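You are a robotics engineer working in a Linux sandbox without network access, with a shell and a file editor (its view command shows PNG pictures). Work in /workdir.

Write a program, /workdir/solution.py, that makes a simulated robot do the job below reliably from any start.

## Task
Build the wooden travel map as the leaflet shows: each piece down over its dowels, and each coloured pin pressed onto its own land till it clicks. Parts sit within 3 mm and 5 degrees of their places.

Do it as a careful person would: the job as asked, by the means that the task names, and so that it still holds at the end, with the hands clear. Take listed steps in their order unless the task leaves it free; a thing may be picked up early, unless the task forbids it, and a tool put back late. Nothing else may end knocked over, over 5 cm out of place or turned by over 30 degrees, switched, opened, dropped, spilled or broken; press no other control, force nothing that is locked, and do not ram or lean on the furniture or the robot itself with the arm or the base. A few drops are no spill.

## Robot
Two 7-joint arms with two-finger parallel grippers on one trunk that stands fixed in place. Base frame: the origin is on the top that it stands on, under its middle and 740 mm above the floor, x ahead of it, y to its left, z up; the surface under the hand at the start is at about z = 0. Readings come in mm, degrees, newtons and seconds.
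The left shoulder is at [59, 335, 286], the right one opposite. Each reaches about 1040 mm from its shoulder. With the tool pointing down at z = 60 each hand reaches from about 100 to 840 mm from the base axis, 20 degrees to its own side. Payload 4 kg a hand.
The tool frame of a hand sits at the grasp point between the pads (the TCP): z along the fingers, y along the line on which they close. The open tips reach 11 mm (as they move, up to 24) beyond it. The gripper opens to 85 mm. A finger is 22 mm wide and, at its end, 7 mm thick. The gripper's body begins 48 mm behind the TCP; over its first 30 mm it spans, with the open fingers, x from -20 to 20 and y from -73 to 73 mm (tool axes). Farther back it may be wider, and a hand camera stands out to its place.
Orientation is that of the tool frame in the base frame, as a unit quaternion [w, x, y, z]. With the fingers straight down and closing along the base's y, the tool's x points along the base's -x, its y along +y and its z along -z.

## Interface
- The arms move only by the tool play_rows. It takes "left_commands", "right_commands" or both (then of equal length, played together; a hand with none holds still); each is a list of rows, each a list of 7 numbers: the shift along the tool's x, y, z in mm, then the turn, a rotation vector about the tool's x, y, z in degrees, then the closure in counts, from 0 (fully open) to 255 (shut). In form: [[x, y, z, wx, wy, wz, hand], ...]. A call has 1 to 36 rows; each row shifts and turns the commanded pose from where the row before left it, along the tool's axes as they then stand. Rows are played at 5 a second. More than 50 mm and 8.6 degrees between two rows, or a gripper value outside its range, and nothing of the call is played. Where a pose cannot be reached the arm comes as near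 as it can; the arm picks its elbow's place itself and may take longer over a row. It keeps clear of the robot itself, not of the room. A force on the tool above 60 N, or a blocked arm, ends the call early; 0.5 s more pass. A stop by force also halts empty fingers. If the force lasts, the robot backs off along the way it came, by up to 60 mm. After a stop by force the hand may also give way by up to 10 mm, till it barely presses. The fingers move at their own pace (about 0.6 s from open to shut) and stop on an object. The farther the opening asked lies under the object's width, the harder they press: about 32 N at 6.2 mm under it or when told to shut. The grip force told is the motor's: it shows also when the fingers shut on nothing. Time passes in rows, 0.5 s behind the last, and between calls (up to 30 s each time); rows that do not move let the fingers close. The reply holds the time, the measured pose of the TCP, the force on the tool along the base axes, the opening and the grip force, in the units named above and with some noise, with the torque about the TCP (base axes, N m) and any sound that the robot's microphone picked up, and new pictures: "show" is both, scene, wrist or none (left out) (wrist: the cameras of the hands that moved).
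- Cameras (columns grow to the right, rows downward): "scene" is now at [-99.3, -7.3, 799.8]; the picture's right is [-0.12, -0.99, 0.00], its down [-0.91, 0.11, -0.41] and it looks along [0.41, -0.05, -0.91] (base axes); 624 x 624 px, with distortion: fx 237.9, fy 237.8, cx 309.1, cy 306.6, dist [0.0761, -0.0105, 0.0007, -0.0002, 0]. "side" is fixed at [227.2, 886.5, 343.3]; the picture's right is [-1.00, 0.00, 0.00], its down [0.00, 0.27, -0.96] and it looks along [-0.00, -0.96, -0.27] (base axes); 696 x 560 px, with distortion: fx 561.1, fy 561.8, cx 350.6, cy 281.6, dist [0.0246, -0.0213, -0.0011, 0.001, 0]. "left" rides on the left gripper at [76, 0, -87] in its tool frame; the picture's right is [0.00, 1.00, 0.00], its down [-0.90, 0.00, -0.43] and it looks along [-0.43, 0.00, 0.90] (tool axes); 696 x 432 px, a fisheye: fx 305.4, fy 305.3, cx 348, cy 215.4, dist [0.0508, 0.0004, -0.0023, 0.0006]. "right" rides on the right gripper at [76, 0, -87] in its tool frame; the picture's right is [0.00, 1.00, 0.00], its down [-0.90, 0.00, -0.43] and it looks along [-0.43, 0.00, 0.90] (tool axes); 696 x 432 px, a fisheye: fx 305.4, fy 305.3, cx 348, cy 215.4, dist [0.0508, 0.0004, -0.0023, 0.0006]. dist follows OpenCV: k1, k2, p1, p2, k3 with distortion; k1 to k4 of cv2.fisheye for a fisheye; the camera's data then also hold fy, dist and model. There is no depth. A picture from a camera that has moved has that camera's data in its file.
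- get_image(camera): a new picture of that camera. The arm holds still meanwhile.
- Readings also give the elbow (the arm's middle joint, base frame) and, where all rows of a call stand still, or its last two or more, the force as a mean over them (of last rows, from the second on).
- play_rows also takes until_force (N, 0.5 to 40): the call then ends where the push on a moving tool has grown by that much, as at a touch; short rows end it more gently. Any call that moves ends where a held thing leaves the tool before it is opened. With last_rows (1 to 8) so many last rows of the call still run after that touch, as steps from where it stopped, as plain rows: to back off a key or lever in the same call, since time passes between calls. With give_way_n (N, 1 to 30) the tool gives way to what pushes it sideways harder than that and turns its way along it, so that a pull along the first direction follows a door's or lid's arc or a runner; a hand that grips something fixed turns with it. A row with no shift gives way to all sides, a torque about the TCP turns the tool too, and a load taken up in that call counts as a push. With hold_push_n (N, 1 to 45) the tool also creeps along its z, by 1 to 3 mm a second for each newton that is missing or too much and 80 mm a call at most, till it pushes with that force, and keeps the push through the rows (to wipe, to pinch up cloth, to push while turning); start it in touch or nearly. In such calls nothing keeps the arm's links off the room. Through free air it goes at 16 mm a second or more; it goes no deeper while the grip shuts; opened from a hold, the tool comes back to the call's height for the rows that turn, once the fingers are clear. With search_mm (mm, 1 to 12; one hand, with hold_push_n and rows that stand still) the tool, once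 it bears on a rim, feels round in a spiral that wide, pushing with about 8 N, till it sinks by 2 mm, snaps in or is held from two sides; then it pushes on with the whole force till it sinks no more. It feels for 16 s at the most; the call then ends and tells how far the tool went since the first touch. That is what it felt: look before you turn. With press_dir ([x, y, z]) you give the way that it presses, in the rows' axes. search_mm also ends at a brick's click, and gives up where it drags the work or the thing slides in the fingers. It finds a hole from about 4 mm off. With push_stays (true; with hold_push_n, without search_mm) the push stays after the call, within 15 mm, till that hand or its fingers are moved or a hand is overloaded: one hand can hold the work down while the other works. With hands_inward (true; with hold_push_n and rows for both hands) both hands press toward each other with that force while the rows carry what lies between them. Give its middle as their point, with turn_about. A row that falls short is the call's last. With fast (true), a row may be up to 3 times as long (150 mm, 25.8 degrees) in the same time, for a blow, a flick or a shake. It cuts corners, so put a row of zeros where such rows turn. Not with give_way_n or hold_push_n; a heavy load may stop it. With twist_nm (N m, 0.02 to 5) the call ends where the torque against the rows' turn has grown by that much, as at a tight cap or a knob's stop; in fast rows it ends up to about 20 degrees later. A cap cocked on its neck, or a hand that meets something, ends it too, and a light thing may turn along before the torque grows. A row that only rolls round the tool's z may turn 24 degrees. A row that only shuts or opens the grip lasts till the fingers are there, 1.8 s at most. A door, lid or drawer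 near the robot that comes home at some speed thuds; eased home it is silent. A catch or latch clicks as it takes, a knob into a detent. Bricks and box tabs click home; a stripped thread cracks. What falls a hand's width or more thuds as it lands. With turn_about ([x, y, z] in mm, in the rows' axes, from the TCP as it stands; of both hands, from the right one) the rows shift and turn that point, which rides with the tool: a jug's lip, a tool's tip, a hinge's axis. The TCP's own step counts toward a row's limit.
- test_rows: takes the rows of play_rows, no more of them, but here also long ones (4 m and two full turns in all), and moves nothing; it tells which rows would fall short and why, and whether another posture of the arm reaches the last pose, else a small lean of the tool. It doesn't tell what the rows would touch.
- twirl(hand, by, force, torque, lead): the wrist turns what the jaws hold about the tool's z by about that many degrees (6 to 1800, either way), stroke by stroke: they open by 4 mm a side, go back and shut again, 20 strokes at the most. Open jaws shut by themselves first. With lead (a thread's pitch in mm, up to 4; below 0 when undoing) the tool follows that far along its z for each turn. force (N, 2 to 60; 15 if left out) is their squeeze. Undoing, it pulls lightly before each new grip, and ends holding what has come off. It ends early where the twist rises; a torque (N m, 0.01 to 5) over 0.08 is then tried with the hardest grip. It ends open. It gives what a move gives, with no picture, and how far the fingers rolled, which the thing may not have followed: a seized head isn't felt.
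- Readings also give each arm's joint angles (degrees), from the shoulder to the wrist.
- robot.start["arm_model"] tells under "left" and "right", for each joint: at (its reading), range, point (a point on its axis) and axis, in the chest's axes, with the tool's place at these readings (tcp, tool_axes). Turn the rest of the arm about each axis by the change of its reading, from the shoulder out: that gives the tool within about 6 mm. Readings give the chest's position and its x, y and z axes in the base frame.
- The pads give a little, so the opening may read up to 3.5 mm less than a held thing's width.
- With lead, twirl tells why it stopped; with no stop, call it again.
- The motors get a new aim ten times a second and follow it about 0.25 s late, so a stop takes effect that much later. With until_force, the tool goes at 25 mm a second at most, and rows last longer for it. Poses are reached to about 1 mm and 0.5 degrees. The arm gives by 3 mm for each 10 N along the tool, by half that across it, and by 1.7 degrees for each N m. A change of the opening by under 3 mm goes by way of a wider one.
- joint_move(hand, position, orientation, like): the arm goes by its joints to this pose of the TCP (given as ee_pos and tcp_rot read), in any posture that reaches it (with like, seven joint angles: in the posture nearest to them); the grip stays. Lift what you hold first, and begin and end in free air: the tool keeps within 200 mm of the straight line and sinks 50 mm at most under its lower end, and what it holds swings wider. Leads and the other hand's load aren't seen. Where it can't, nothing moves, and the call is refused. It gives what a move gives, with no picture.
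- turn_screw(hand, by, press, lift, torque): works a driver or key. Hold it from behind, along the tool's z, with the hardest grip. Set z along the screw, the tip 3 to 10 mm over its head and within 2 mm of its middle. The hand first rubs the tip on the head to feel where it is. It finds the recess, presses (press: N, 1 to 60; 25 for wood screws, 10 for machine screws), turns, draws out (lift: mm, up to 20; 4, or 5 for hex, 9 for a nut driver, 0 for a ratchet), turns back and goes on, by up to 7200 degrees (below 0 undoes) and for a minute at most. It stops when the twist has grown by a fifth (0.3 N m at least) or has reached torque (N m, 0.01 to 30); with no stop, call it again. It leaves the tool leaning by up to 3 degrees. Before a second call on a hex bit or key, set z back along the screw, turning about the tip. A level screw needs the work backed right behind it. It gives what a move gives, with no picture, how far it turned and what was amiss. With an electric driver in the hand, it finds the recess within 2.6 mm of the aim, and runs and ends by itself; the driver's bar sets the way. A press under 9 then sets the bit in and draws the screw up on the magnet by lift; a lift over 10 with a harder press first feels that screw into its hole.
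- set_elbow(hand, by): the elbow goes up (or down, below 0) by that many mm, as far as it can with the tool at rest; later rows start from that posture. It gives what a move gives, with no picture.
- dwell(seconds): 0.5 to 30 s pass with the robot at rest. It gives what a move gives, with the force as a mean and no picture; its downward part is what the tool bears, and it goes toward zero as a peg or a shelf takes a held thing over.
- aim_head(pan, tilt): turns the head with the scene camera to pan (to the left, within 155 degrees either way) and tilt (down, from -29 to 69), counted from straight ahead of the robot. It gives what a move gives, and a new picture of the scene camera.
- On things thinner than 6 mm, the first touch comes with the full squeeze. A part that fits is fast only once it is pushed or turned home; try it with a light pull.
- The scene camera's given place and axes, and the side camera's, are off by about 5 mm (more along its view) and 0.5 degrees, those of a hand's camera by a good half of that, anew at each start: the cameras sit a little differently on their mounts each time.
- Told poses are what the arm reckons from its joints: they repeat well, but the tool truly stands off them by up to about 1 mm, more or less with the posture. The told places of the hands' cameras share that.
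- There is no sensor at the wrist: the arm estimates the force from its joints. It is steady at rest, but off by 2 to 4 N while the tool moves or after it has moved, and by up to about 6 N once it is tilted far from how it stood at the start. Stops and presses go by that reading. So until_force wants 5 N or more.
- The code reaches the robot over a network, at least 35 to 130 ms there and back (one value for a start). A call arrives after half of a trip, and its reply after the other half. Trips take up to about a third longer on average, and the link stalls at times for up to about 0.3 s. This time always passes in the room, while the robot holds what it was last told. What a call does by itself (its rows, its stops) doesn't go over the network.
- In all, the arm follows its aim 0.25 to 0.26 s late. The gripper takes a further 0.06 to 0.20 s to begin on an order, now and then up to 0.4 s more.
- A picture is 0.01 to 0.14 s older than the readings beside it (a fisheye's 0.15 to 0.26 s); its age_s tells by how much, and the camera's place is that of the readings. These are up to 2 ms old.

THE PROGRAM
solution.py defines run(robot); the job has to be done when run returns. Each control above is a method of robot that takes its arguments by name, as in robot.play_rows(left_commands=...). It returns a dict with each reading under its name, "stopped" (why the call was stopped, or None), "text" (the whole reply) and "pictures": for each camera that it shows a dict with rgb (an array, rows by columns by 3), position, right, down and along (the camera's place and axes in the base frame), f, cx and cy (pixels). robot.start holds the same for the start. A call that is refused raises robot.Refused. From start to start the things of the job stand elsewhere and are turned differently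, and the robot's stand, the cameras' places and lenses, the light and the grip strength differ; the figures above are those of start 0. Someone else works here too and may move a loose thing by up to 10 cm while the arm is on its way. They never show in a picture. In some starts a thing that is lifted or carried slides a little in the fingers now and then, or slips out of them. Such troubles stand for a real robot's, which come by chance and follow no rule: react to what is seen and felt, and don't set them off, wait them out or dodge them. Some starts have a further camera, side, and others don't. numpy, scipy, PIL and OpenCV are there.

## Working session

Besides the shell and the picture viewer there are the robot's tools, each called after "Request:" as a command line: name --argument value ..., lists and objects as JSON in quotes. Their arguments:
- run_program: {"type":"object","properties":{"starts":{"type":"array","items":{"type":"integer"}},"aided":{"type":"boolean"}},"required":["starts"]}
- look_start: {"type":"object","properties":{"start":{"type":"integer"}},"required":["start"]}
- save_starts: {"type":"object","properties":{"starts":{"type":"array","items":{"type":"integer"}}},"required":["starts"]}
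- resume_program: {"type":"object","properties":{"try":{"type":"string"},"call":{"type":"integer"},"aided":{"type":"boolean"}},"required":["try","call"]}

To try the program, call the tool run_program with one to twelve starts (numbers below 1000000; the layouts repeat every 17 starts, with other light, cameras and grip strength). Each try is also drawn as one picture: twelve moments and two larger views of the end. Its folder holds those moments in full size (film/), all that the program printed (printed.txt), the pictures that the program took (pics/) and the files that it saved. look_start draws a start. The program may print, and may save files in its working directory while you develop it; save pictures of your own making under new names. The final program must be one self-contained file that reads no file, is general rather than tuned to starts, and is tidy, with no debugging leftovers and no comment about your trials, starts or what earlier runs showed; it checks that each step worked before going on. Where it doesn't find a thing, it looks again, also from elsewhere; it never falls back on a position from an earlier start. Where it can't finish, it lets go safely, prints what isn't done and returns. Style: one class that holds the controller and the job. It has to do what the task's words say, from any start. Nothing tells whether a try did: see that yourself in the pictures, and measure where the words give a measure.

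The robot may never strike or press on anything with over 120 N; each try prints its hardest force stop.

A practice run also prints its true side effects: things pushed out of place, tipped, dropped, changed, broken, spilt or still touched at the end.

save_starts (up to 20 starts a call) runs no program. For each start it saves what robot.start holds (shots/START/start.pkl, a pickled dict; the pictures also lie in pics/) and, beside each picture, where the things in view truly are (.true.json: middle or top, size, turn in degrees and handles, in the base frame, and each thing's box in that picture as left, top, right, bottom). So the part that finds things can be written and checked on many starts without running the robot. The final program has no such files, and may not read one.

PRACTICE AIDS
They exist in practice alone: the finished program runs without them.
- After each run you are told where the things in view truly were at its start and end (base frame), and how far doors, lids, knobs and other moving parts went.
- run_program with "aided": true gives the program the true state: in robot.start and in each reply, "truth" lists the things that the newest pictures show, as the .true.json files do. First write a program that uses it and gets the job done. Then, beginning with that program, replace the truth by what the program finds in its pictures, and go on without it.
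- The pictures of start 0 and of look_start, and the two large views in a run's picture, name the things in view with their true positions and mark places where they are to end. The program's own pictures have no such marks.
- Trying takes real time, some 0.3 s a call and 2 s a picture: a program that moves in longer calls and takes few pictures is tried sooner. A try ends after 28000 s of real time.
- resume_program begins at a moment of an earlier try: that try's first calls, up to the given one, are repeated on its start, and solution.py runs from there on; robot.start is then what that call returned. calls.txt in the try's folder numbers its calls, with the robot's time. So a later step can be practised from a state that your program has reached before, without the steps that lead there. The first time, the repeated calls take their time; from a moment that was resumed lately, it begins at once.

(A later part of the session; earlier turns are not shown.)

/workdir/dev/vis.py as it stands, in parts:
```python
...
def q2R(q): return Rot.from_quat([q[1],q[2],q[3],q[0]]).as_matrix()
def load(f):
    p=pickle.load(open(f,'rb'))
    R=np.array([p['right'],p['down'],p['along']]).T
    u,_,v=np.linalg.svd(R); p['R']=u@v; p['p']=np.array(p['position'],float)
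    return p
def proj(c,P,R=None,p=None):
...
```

View /tmp/a.png

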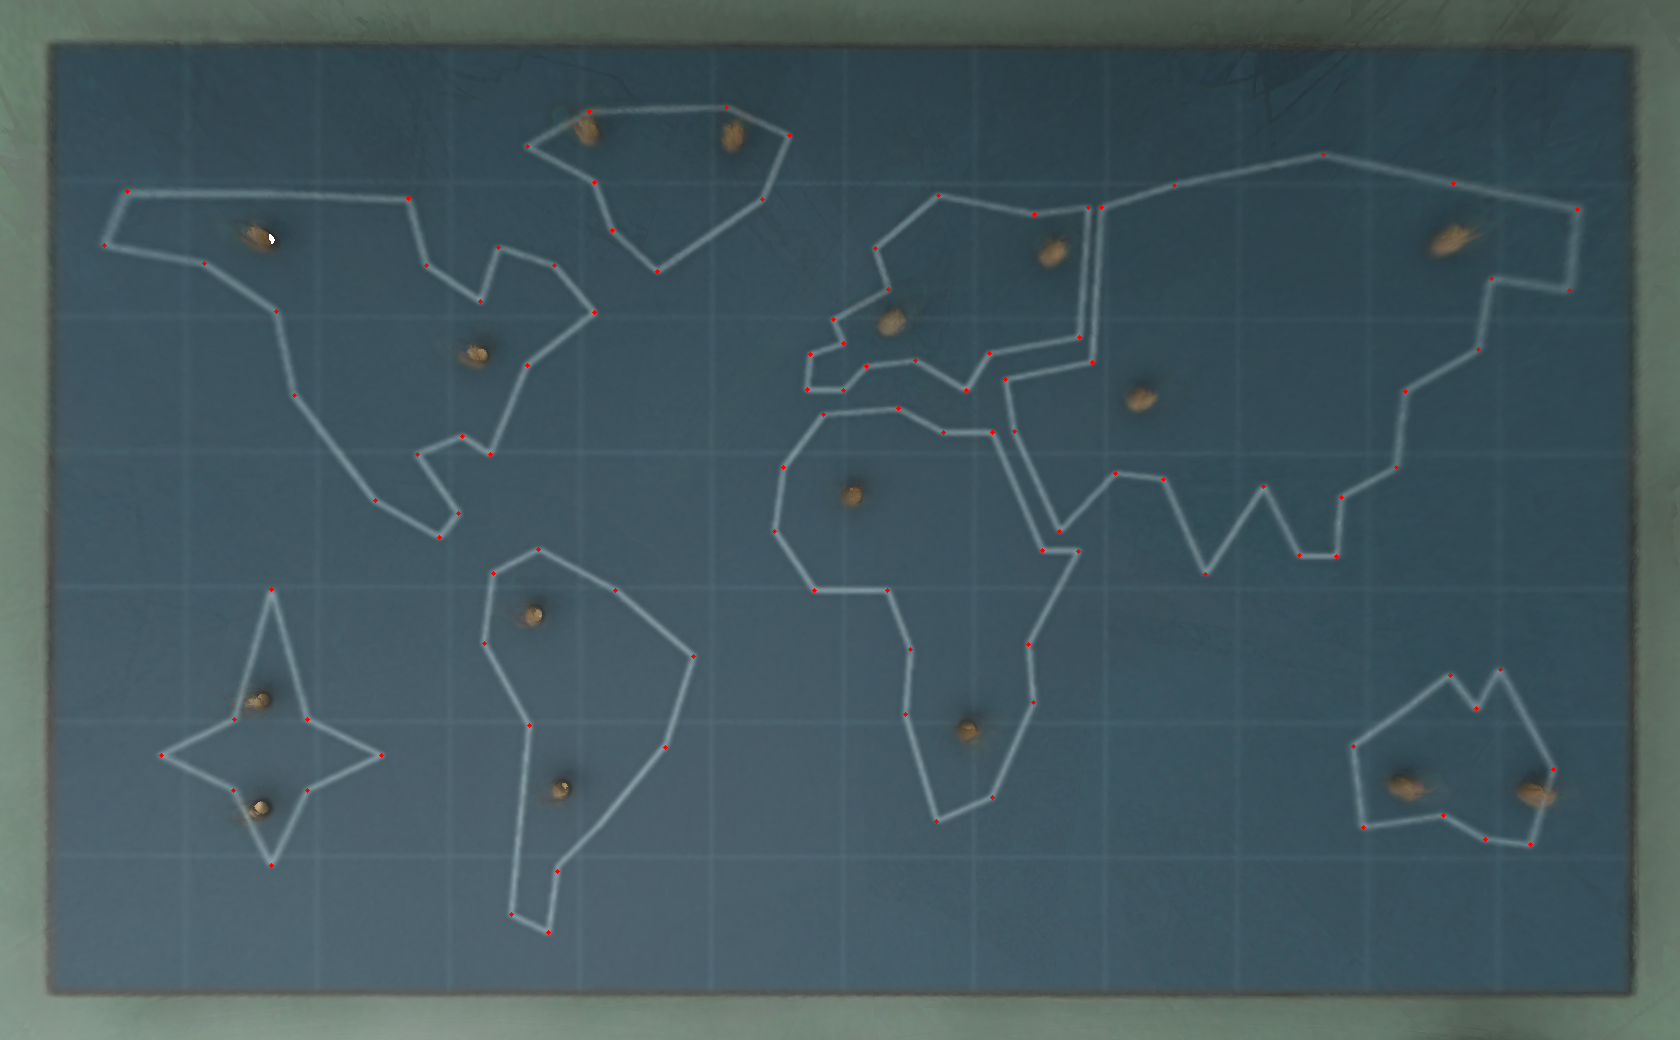

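```bash
cd /workdir; cat > dev/sw.py <<'EOF'
import sys; sys.path.insert(0,'dev')
from vis import *
import glob
np.set_printoptions(precision=1,suppress=True,linewidth=170)
def info(rd,h):
    sg=1 if h=='left' else -1
    S=np.array([59,335*sg,286.]); R=q2R(rd[h+'_tcp_rot']); p=np.array(rd[h+'_ee_pos']); W=p-309.5*R[:,2]; E=np.array(rd[h+'_elbow'])
    u=(W-S)/np.linalg.norm(W-S); up=np.array([0,0,1])-u*u[2]; up/=np.linalg.norm(up); out=np.cross(up,u)*sg
    sw=np.degrees(np.arctan2((E-S)@out,(E-S)@up))
    f=(W-E)/np.linalg.norm(W-E); ft=R.T@f
    q7=np.degrees(np.arctan2(ft[1],ft[0]))
    print(h,p,'d',round(np.linalg.norm(W-S)),'az',round(np.degrees(np.arctan2(u[1],u[0]))),'sw',round(sw),'q6',round(np.degrees(np.arccos(ft[2]))),'q7',round(q7),np.array(rd[h+'_joint angles']))
for s in range(0,17,2):
    d=pickle.load(open(f'shots/{s}/start.pkl','rb')); info(d,'left'); info(d,'right')
for n in ['leaf0','leaf1','board0','board1','board2','part0','part1','part2','part3','part4']:
    info(load(f'runs/002_start0/{n}.pkl')['reading'],'right')
for i in range(12): info(load(f'runs/003_start0/rb{i}.pkl')['reading'],'right')
# leaflet corners by triangulation
def ray(c,uv):
    f=lambda a:proj(c,c['p']+c['R']@np.array([np.sin(a[0])*np.cos(a[1]),np.sin(a[1]),np.cos(a[0])*np.cos(a[1])]))-uv
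    a=least_squares(f,[0,0]).x; return c['R']@np.array([np.sin(a[0])*np.cos(a[1]),np.sin(a[1]),np.cos(a[0])*np.cos(a[1])])
def tri(obs):
    return least_squares(lambda X:np.concatenate([proj(c,X)-uv for c,uv in obs]),[700,0,100]).x
L=lambda n:load(f'runs/002_start0/{n}.pkl')
F=lambda x,y:np.array([695-x,431-y])
d=pickle.load(open('shots/0/start.pkl','rb'))
def C(c):
    c=dict(c); c['R']=np.array([c['right'],c['down'],c['along']]).T; c['p']=c['position']; return c
sc=C(d['pictures']['scene']); sd=C(d['pictures']['side'])
print('top right',tri([(L('leaf1'),F(1518/2.3,360/2.3)),(L('leaf2'),F(1258-696,1006-864)),(sd,np.array([94,162]))]))
print('top left',tri([(L('leaf2'),F(791-696,998-864)),(sc,np.array([226,146]))]))
print('bottom right',tri([(L('leaf4'),F(1219-696,813-432)),(L('leaf1'),F(1397/2.3,968/2.3))]))
print('bottom left',tri([(L('leaf4'),F(805-696,772-432)),(sd,np.array([68,379]))]))
EOF
python3 dev/sw.py
python3 -c "
import cv2,numpy as np
ims=[cv2.imread(f'shots/{s}/pics/000_side.png') for s in (1,6,10,14)]
print([i.shape for i in ims])
ims=[cv2.resize(i,(800,644)) for i in ims]
cv2.imwrite('/tmp/a.png',np.vstack([np.hstack(ims[:2]),np.hstack(ims[2:])]))"
```

```text
left [420.3 187.1 257.5] d 481 az -22 sw 15 q6 68 q7 -144 [ -9.6  18.3 -40.9  99.1  12.9  67.3 145.2]
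right [ 507.  -196.8  242.2] d 539 az 17 sw 29 q6 73 q7 140 [-14.   33.2 -50.3  86.1  26.2  73.  140.6]
left [448.8 101.5 248.8] d 530 az -31 sw 15 q6 70 q7 -136 [ 10.5  25.2 -29.5  88.8  13.   69.3 137.8]
right [ 439.4 -319.9  294.9] d 496 az 2 sw 54 q6 88 q7 135 [-50.9  39.7 -92.2  95.1  39.7  87.5 135.9]
left [509.8 380.5 270.1] d 540 az 6 sw -24 q6 75 q7 155 [  26.6   26.5   50.5   87.9  -20.6   75.6 -153.9]
right [455.  -63.7 273.8] d 564 az 34 sw 12 q6 75 q7 136 [ 20.   26.1 -21.6  80.9   9.8  74.8 137.7]
left [519.7 363.5 280.7] d 553 az 4 sw -29 q6 79 q7 155 [  30.9   28.7   56.3   85.   -24.    79.1 -153.4]
right [376.   -5.3 240. ] d 528 az 46 sw 1 q6 67 q7 133 [ 45.3  23.   -0.4  90.1   0.2  66.9 134.3]
left [464.9 283.1 277.3] d 508 az -7 sw 39 q6 80 q7 -141 [-39.5  32.6 -73.7  92.7  31.7  78.9 141.8]
right [372.2 -48.8 288.4] d 526 az 42 sw 4 q6 73 q7 134 [ 34.5  16.9  -9.9  90.2   3.1  73.1 135.3]
left [411.7 205.5 338.4] d 522 az -20 sw 39 q6 88 q7 -129 [-34.3  27.9 -83.1  89.6  27.9  87.2 130.4]
right [ 434.  -151.7  251.5] d 500 az 26 sw 17 q6 68 q7 139 [ -2.2  22.  -38.3  95.2  14.5  68.  140.5]
left [446.5 112.2 284.5] d 543 az -30 sw 20 q6 76 q7 -134 [  1.7  24.9 -41.5  85.6  16.7  75.7 135.2]
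right [ 372.8 -269.   332.4] d 479 az 12 sw 47 q6 89 q7 129 [119.4 -31.8  73.  101.9  30.3  88.5 130. ]
left [492.3 388.5 243.9] d 511 az 7 sw -38 q6 75 q7 141 [  36.3   33.    70.4   94.7  -32.1   75.5 -140.3]
right [363.7 -97.1 338.5] d 530 az 38 sw 5 q6 81 q7 138 [ 21.9  11.  -19.   89.    3.6  80.6 138.8]
left [477.3 260.1 273.2] d 518 az -10 sw 12 q6 72 q7 -160 [-11.4  20.1 -28.7  91.1  10.   71.3 160.9]
right [ 442.6 -125.1  322.9] d 558 az 29 sw 16 q6 81 q7 139 [  3.   21.  -36.6  82.   12.5  81.1 140.3]
right [539.3   0.5 292.8] d 541 az 46 sw 22 q6 62 q7 104 [ 19.8  29.1 -40.2  86.   49.9  60.7 104.8]
right [629.8  69.9 291.7] d 642 az 44 sw 29 q6 70 q7 113 [ 27.6  43.9 -37.1  59.4  52.3  69.5 114.1]
right [442.  -14.9 152.4] d 605 az 33 sw 40 q6 84 q7 124 [ 10.5  54.6 -49.2  69.9  23.1  83.4 124.9]
right [442.4  84.9  81.6] d 650 az 41 sw 42 q6 83 q7 120 [ 23.6  65.6 -45.6  56.5  25.3  82.2 121.6]
right [ 441.8 -115.2   82.4] d 543 az 24 sw 38 q6 72 q7 129 [ -1.6  55.2 -47.3  85.5  26.9  71.3 130.5]
right [ 271.2 -186.    59.4] d 273 az 35 sw 19 q6 25 q7 94 [  5.4  29.4 -37.5 139.3  47.2  23.9  96.1]
right [ 311.4 -270.6   49.3] d 271 az 14 sw 19 q6 24 q7 110 [-14.3  31.5 -36.2 139.3  52.1  22.9 112.4]
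right [ 399.4 -280.4   49.8] d 353 az 9 sw 25 q6 35 q7 124 [-21.2  38.7 -41.1 124.1  46.9  34.2 125.4]
right [ 431.7 -404.5   50. ] d 387 az -11 sw 29 q6 40 q7 145 [-41.3  42.3 -43.4 117.4  46.9  39.4 146.6]
right [ 615.3 -319.3   49.6] d 562 az 2 sw 36 q6 60 q7 148 [-21.   57.2 -43.2  80.5  42.1  59.1 149.1]
right [450.7 -14.8 195.7] d 607 az 34 sw 37 q6 85 q7 124 [ 11.8  48.5 -47.2  69.4  22.2  84.3 125.1]
right [ 451.1 -109.8   96.7] d 533 az 26 sw 35 q6 68 q7 129 [  0.   50.7 -45.2  87.6  26.8  67.7 129.7]
right [451.5  79.9  95.7] d 638 az 41 sw 38 q6 79 q7 120 [ 23.9  61.2 -42.9  60.6  25.7  78.5 120.6]
right [415.8  -0.4  73.3] d 498 az 43 sw 28 q6 51 q7 106 [ 19.4  46.3 -38.4  95.8  35.4  50.6 107.6]
right [ 406.3 -130.6   73.1] d 414 az 30 sw 25 q6 42 q7 113 [  2.5  39.1 -39.9 112.7  37.4  41.7 114.8]
right [406.4  99.5  72.5] d 564 az 51 sw 31 q6 59 q7 102 [ 31.   52.8 -37.9  80.8  35.1  58.4 103.5]
right [458.1 -34.6  92.9] d 513 az 37 sw 41 q6 62 q7 165 [  6.5  51.7 -54.2  92.2  47.   61.3 165.7]
right [408.2 -34.7  92.6] d 474 az 41 sw 109 q6 113 q7 175 [   3.9   91.6 -111.8  100.5   87.7  111.7  175.4]
right [495.3  33.3 100.7] d 630 az 43 sw 87 q6 107 q7 169 [ 16.6  79.4 -90.7  62.5  79.3 105.4 169.7]
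right [489.3 -35.1  92.9] d 538 az 35 sw 66 q6 80 q7 18 [ -0.2  66.5 -75.8  86.5  65.   78.3  18.8]
right [428.1 -90.8 101.2] d 417 az 29 sw 60 q6 61 q7 -20 [-15.9  58.3 -78.2 111.6  66.6  59.6 -19.4]
right [480.2 -41.7 219.2] d 635 az 24 sw 88 q6 107 q7 91 [ -1.7  72.2 -95.6  60.4  51.1 105.8  91.6]
top right [ 727.4 -246.2  260.2]
top left [753.3 172.  265.2]
bottom right [ 576.  -235.6   -3.2]
bottom left [606.7 188.7   4.9]
[(560, 696, 3), (560, 696, 3), (560, 696, 3), (560, 696, 3)]
```

View /tmp/a.png

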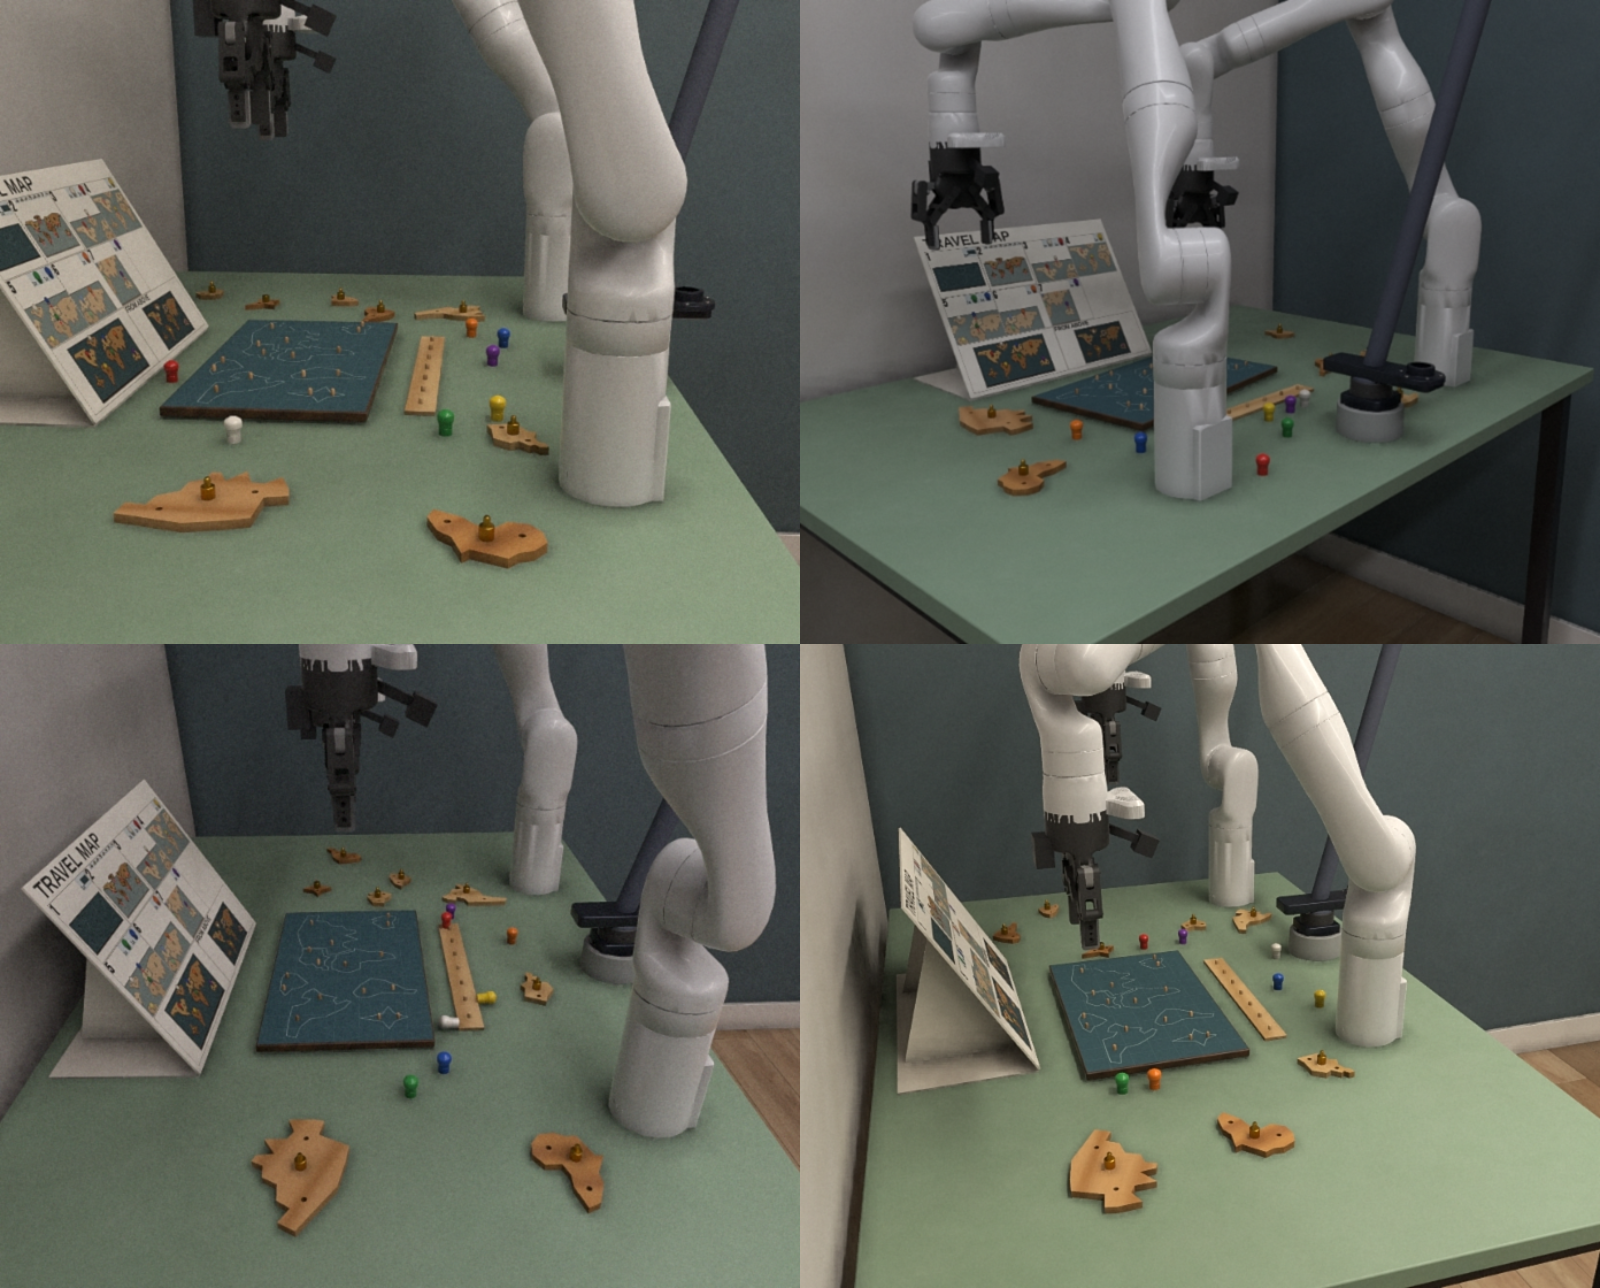

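```bash
cd /workdir; cat > dev/common.py <<'EOF'
import numpy as np, pickle, cv2, re
from scipy.spatial.transform import Rotation as Rot
np.set_printoptions(precision=2,suppress=True,linewidth=170)
DOWN=np.diag([-1.,1.,-1.])
SIDE={'left':1,'right':-1}
def unit(v): return v/np.linalg.norm(v,axis=-1,keepdims=True)
def frame(p,R):
    T=np.eye(4); T[:3,:3]=R; T[:3,3]=p; return T
def tool(p,yaw=0,pitch=0,roll=0): return frame(p,Rot.from_euler('ZYX',[yaw,pitch,roll],degrees=True).as_matrix()@DOWN)
def angles(T): return Rot.from_matrix(T[:3,:3]@DOWN).as_euler('ZYX',degrees=True)
def turn(a,b,ax): return np.degrees(np.arctan2((np.cross(a,b)*ax).sum(-1),(a*b).sum(-1)))
def joints(hand,T,sw=15):
    m=np.array([1,-SIDE[hand],1]); z=T[...,:3,2]*m; x=T[...,:3,0]*m
    W=T[...,:3,3]*m-309.5*z-(59,-335,286)
    d=np.linalg.norm(W,axis=-1,keepdims=True); u=W/d
    out=unit(np.cross(u,[0,0,1.])); up=np.cross(out,u)
    al=np.clip((d*d+421**2-314.5**2)/(2*d),-420,420)
    E=u*al+np.sqrt(421**2-al**2)*(up*np.cos(np.radians(sw))+out*np.sin(np.radians(sw)))
    a=unit(E); b=unit(W-E); s=unit(np.cross([0,0,1.],a)); e=unit(np.cross(a,b)); w=unit(np.cross(b,z))
    return np.stack([np.degrees(np.arctan2(a[...,1],a[...,0])),np.degrees(np.arccos(a[...,2])),-turn(s,e,a),turn(a,b,e),-turn(e,w,b),turn(b,z,w),-turn(np.cross(w,z),-x,z)],-1)
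class X:
    def __init__(s,robot):
        s.r=robot; s.now=robot.start; s.grip={'left':0,'right':0}
    def pose(s,h):
        q=s.now[h+'_tcp_rot']; return frame(s.now[h+'_ee_pos'],Rot.from_quat([*q[1:],q[0]]).as_matrix())
    def swivel(s,h):
        S=np.array([59,335*SIDE[h],286.]); T=s.pose(h); u=unit(T[:3,3]-309.5*T[:3,2]-S); out=unit(np.cross([0,0,1],u))*SIDE[h]
        e=np.array(s.now[h+'_elbow'])-S; up=unit(np.array([0,0,1])-u*u[2]); return np.degrees(np.arctan2(e@out,e@up))
    def path(s,h,A,B,step=40,ang=8):
        a,b=angles(A),angles(B); d=(b-a+180)%360-180
        dq=joints(h,B)[6]-joints(h,A)[6]
        if abs(dq+SIDE[h]*d[0])>180: d[0]-=360*np.sign(dq+SIDE[h]*d[0])*SIDE[h]
        n=max(1,int(np.ceil(max(np.linalg.norm(B[:3,3]-A[:3,3])/step,np.linalg.norm(d)/ang))))
        return [A]+[tool(A[:3,3]+(B[:3,3]-A[:3,3])*t,*(a+d*t)) for t in np.arange(1,n+1)/n]
    def rows(s,h,path):
        out=[]
        for A,B in zip(path,path[1:]):
            D=np.linalg.inv(A)@B; out.append([*D[:3,3].tolist(),*Rot.from_matrix(D[:3,:3]).as_rotvec(degrees=True).tolist(),s.grip[h]])
        return out
    def play(s,h,rows,**kw):
        for i in range(0,len(rows),36):
            s.now=s.r.play_rows(**{h+'_commands':rows[i:i+36]},**(kw if i+36>=len(rows) else {}))
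        extra=[l for l in s.now['text'].split('\n') if not re.match(r'(left|right)_|time|chest|head',l)]
        if extra: print('   ',extra)
    def say(s,h,tag=''):
        l=s.now; print(tag,h,l[h+'_ee_pos'],angles(s.pose(h)),np.array(l[h+'_joint angles']),'sw %.0f'%s.swivel(h),l[h+'_wrist_force'],l[h+'_opening'],l[h+'_grip_force'],l['stopped'])
    def go(s,h,T,step=40,still=0,name=None,**kw):
        if name: kw['show']='wrist'; still=max(still,2)
        s.play(h,s.rows(h,s.path(h,s.pose(h),T,step))+[[0,0,0,0,0,0,s.grip[h]]]*still,**kw)
        s.say(h,'go err %s'%(s.pose(h)[:3,3]-T[:3,3]))
        if name: s.save(h,name)
    def shut(s,h,c,name=None):
        s.grip[h]=c; s.play(h,[[0,0,0,0,0,0,c]]*3,**({'show':'wrist'} if name else {})); s.say(h,f'grip {c}')
        if name: s.save(h,name)
    def save(s,h,name):
        p=dict(s.now['pictures'][h]) if h in s.now['pictures'] else dict(s.r.get_image(camera=h)['pictures'][h])
        p['reading']={k:v for k,v in s.now.items() if k!='pictures'}; p['hand']=h
        pickle.dump(p,open(name+'.pkl','wb'))
    def jm(s,h,T,sw=15):
        q=Rot.from_matrix(T[:3,:3]).as_quat(); like=joints(h,T,sw)
        s.now=s.r.joint_move(hand=h,position=T[:3,3].tolist(),orientation=[float(q[3]),*q[:3].tolist()],like=like.tolist())
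        s.say(h,'jm %s'%like)
    def cam(s,c,yaw,pitch):
        T=tool(c,yaw,pitch); T[:3,3]-=T[:3,:3]@[76,0,-87]; return T
EOF
python3 -c "
import sys; sys.path.insert(0,'dev')
from common import *
class R: pass
for s in (0,2,4,12):
    r=R(); r.start=pickle.load(open(f'shots/{s}/start.pkl','rb')); x=X(r)
    for h in SIDE: print(joints(h,x.pose(h),x.swivel(h)),r.start[h+'_joint angles'])
for n in ('rb7','rb10','co2','lb8','af2'):
    r.start=pickle.load(open(f'runs/003_start0/{n}.pkl','rb'))['reading']; x=X(r); h='left' if n in('lb8','af2') else 'right'
    print(joints(h,x.pose(h),x.swivel(h)),r.start[h+'_joint angles'])
"
```

```text
[-10.3   17.72 -42.68  99.74  12.9   67.57 144.01] [-9.6, 18.3, -40.9, 99.1, 12.9, 67.3, 145.2]
[-14.73  32.47 -52.02  86.92  26.2   73.47 139.54] [-14.0, 33.2, -50.3, 86.1, 26.2, 73.0, 140.6]
[  9.92  25.05 -31.19  89.03  13.52  69.7  136.45] [10.5, 25.2, -29.5, 88.8, 13.0, 69.3, 137.8]
[-52.7   38.46 -94.99  96.57  38.4   87.87 134.7 ] [-50.9, 39.7, -92.2, 95.1, 39.7, 87.5, 135.9]
[  25.51   27.55   48.44   86.57  -20.81   75.38 -155.12] [26.6, 26.5, 50.5, 87.9, -20.6, 75.6, -153.9]
[ 19.56  26.15 -23.39  80.84  10.51  75.06 136.5 ] [20.0, 26.1, -21.6, 80.9, 9.8, 74.8, 137.7]
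[  1.1   24.49 -43.18  86.05  16.9   76.1  134.02] [1.7, 24.9, -41.5, 85.6, 16.7, 75.7, 135.2]
[ -56.96   30.57 -105.3   100.23   29.48   88.73  128.66] [119.4, -31.8, 73.0, 101.9, 30.3, 88.5, 130.0]
[   2.67   90.85 -113.17  101.15   86.34  112.91  175.46] [3.9, 91.6, -111.8, 100.5, 87.7, 111.7, 175.4]
[-16.79  57.44 -80.25 112.69  65.77  60.6  -20.08] [-15.9, 58.3, -78.2, 111.6, 66.6, 59.6, -19.4]
[ -43.73   91.08 -107.32   97.93   88.93  107.32  174.61] [-42.5, 91.9, -106.1, 96.3, 90.3, 106.2, 175.3]
[ -9.1   63.81 -80.14  98.74  64.96  77.36  15.38] [-8.3, 64.7, -78.6, 97.9, 65.7, 76.3, 15.9]
[ -41.34   69.79 -100.83  145.02   66.48   77.19  136.46] [-40.6, 70.9, -97.0, 143.7, 69.7, 76.5, 137.7]
```

```bash
cd /workdir; cat dev/common.py > solution.py; cat >> solution.py <<'EOF'
def run(robot):
    x=X(robot)
    x.jm('left',tool((330,480,250),-90))
    x.jm('right',tool((330,-480,250),-90))
    x.jm('left',tool((330,480,250),90))
    h='right'
    def view(h,c,yaw,name,dist=135,pitch=0):
        T=tool((c[0],c[1],8),yaw,pitch); cam=np.array([c[0],c[1],8])-T[:3,:3]@np.array([-.25,0,.968])*dist
        x.go(h,x.cam(cam,yaw,pitch),name=name)
    for n,c,ys in [('au',(432,-405),(-120,-30,-220)),('co',(615,-320),(-30,-100,20)),('sa',(399,-281),(0,-90,-190)),('na',(248,-421),(-40,0,-80)),('gr',(184,-238),(30,-10,60)),('eu',(124,-62),(60,0,-60)),('pu',(271,-186),(30,-60)),('ye',(312,-271),(0,-90))]:
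        for j,y in enumerate(ys):
            view(h,c,y,f'{n}{j}',dist=150 if n not in('na','gr','eu') else 175,pitch=0 if n not in ('na','gr','eu') else 15)
    x.go(h,tool((420,-15,120),0),name='rb0')
    for i,(p,y,pt) in enumerate([((450,-100,75),0,0),((450,70,75),-90,0),((400,0,90),-160,0),((450,-15,140),0,25),((420,0,110),-90,-20)]): x.go(h,tool(p,y,pt),name=f'rb{i+1}')
    x.go(h,tool((520,-480,120),-90))
    x.go(h,tool((520,-480,60),-90),name='g0')
    for c in (100,150,170,190,200,220,255):
        x.shut(h,c,f'g{c}')
    for d in (.3,.3,.3,-.3,-.3,-.3,1,-1,0,0):
        x.play(h,[[d,0,0,0,0,0,255]]); x.say(h,f'dx {d}')
    x.go(h,tool((520,-480,35),-90))
    x.go(h,tool((520,-480,15),-90),step=2,until_force=6)
    x.play(h,[[0,0,0,0,0,0,255]]*3); x.say(h,'still')
    for i in range(5): x.play(h,[[0,0,1,0,0,0,255]]+[[0,0,0,0,0,0,255]]*2); x.say(h,'push')
    x.play(h,[[0,0,0,0,0,0,255]]*3); x.say(h,'still')
    x.go(h,tool((520,-480,100),-90))
    x.shut(h,0)
    x.go(h,tool((330,-480,250),-90))
    h='left'
    for n,c,ys in [('as',(467,324),(0,90,180)),('af',(315,326),(0,60,120)),('wh',(206,280),(-30,30)),('gn',(232,135),(-30,60))]:
        for j,y in enumerate(ys): view(h,c,y,f'{n}{j}',dist=170,pitch=10 if n in('af','wh') else 0)
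    for i,(p,y,pt) in enumerate([((450,70,75),0,0),((450,-70,75),90,0),((400,0,90),160,0),((450,-15,140),0,25),((420,0,110),90,-20)]): x.go(h,tool(p,y,pt),name=f'lb{i+1}')
EOF
sed -i "s/x.jm('left',tool((330,480,250),-90))/pass/" solution.py
```

```text
(no output)
```

Request:
run_program --starts '[0]'

```text
start 0: the program ran to its end; ended at 202 s after 77 calls; force stops 0; side effects: none; picture: runs/004_start0/film.png
truly, at the start (base frame, mm): map board middle [422.0, -15.0, 12.0], turned -90.0 degrees; north america piece middle [248.0, -421.0, 15.0], turned -60.0 degrees; south america piece middle [399.0, -281.0, 15.0], turned -72.0 degrees; greenland piece middle [184.0, -238.0, 15.0], turned -93.0 degrees; europe piece middle [124.0, -62.0, 15.0], turned 37.0 degrees; africa piece middle [315.0, 326.0, 15.0], turned 77.0 degrees; asia piece middle [467.0, 324.0, 15.0], turned -97.0 degrees; australia piece middle [432.0, -405.0, 15.0], turned -79.0 degrees; compass rose middle [615.0, -320.0, 11.0], turned -87.0 degrees; red map pin middle [168.0, 233.0, 14.0], turned 0.0 degrees; yellow map pin middle [312.0, -271.0, 14.0], turned -6.0 degrees; white map pin middle [206.0, 280.0, 14.0], turned 135.0 degrees; blue map pin middle [246.0, 1.0, 20.0], turned 119.0 degrees; green map pin middle [232.0, 135.0, 14.0], turned -55.0 degrees; orange map pin middle [283.0, -315.0, 14.0], turned -4.0 degrees; purple map pin middle [271.0, -186.0, 20.0], turned -79.0 degrees
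truly, at the end (base frame, mm): map board middle [422.0, -15.0, 12.0], turned -90.0 degrees; north america piece middle [248.0, -421.0, 15.0], turned -60.0 degrees; south america piece middle [399.0, -281.0, 15.0], turned -72.0 degrees; greenland piece middle [184.0, -238.0, 15.0], turned -93.0 degrees; europe piece middle [124.0, -62.0, 15.0], turned 37.0 degrees; africa piece middle [315.0, 326.0, 15.0], turned 77.0 degrees; asia piece middle [467.0, 324.0, 15.0], turned -97.0 degrees; australia piece middle [432.0, -405.0, 15.0], turned -79.0 degrees; compass rose middle [615.0, -320.0, 11.0], turned -87.0 degrees; red map pin middle [168.0, 233.0, 14.0], turned 0.0 degrees; yellow map pin middle [312.0, -271.0, 14.0], turned -6.0 degrees; white map pin middle [206.0, 280.0, 14.0], turned 135.0 degrees; blue map pin middle [246.0, 1.0, 20.0], turned 119.0 degrees; green map pin middle [232.0, 135.0, 14.0], turned -55.0 degrees; orange map pin middle [283.0, -315.0, 14.0], turned -4.0 degrees; purple map pin middle [271.0, -186.0, 20.0], turned -79.0 degrees
.4, 0.5, -0.2] 85.3 0.2 None
    ["left joints allow a turn about the tool's z of: [130.0, -360.0]"]
go err [0.27 0.07 0.14] left [338.5, 366.3, 78.7] [59.89  9.96  0.18] [-56.7  41.3 -60.  127.4  40.8  43.2  88.8] sw 37 [1.1, 0.0, 1.4] 85.3 0.1 None
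    ["left joints allow a turn about the tool's z of: [180.0, -280.0]"]
go err [ 0.23 -0.43 -0.26] left [292.0, 365.8, 78.3] [120.18   9.91  -0.01] [-56.1  25.1 -43.7 144.2  27.4  16.3  49.2] sw 19 [0.7, -0.5, 2.9] 85.3 0.0 None
    ["left joints allow a turn about the tool's z of: [90.0, -360.0]"]
go err [-0.73 -0.67  0.44] left [245.5, 256.1, 79.0] [-30.13   9.77   0.1 ] [-26.7  47.4 -76.3 138.5  55.1  55.8 118.6] sw 50 [-1.5, -0.4, 0.8] 85.3 0.1 None
    ["left joints allow a turn about the tool's z of: [140.0, -360.0]"]
go err [-0.13  1.17 -0.16] left [246.1, 304.4, 78.4] [29.82 10.41  0.16] [-48.2  39.  -68.  141.6  47.   40.3  92.1] sw 39 [-0.5, -1.0, -1.0] 85.3 0.1 None
    ["left joints allow a turn about the tool's z of: [90.0, -360.0]"]
go err [ 0.59 -0.65  0.14] left [261.6, 117.6, 85.7] [-29.66  -0.41   0.23] [ -1.2  43.9 -71.1 131.   59.4  50.2  99.2] sw 45 [-1.6, -0.7, 1.0] 85.3 0.0 None
    ["left joints allow a turn about the tool's z of: [200.0, -350.0]"]
go err [0.35 0.29 0.34] left [249.1, 164.3, 85.9] [59.75  0.14  0.21] [  1.4  27.6 -51.2 137.9  43.2  31.5  32.2] sw 24 [0.5, 1.5, -1.0] 85.3 0.0 None
    ["left joints allow a turn about the tool's z of: [80.0, -360.0]"]
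go err [0.4 0.5 0.4] left [450.4, 70.5, 75.4] [ 0.11  0.23 -0.23] [ -0.8  54.6 -60.   98.6  53.8  60.6 101.7] sw 47 [0.2, -0.8, 0.9] 85.3 0.1 None
    ["left joints allow a turn about the tool's z of: [170.0, -260.0]"]
go err [-0.6  0.  -1.4] left [449.4, -70.0, 73.6] [89.84 -0.24 -0.24] [ 25.9  53.7 -38.8  79.   36.1  60.1  18.8] sw 32 [0.4, -0.9, 1.1] 85.3 0.1 None
    ["left joints allow a turn about the tool's z of: [250.0, -200.0]"]
go err [ 0.  -0.3  0.1] left [400.0, -0.3, 90.1] [159.96   0.23  -0.04] [ 29.3  39.3 -23.   97.9  20.   46.7 -41.5] sw 16 [-0.4, 1.4, 1.5] 85.3 0.0 None
    ["left joints allow a turn about the tool's z of: [70.0, -330.0]"]
go err [0.1 0.2 0.5] left [450.1, -14.8, 140.5] [ 0.34 25.29 -0.04] [ 10.2  69.4 -70.6  58.3  39.5  96.4 115.4] sw 65 [0.2, 0.2, -0.1] 85.3 0.1 None
    ["left joints allow a turn about the tool's z of: [180.0, -260.0]"]
go err [ 0.4 -0.1 -0.4] left [420.4, -0.1, 109.6] [ 89.78 -19.87  -0.13] [ 30.8  52.7 -38.7  76.7  39.7  81.5  14.2] sw 32 [0.9, 0.2, 0.3] 85.3 0.2 None
```

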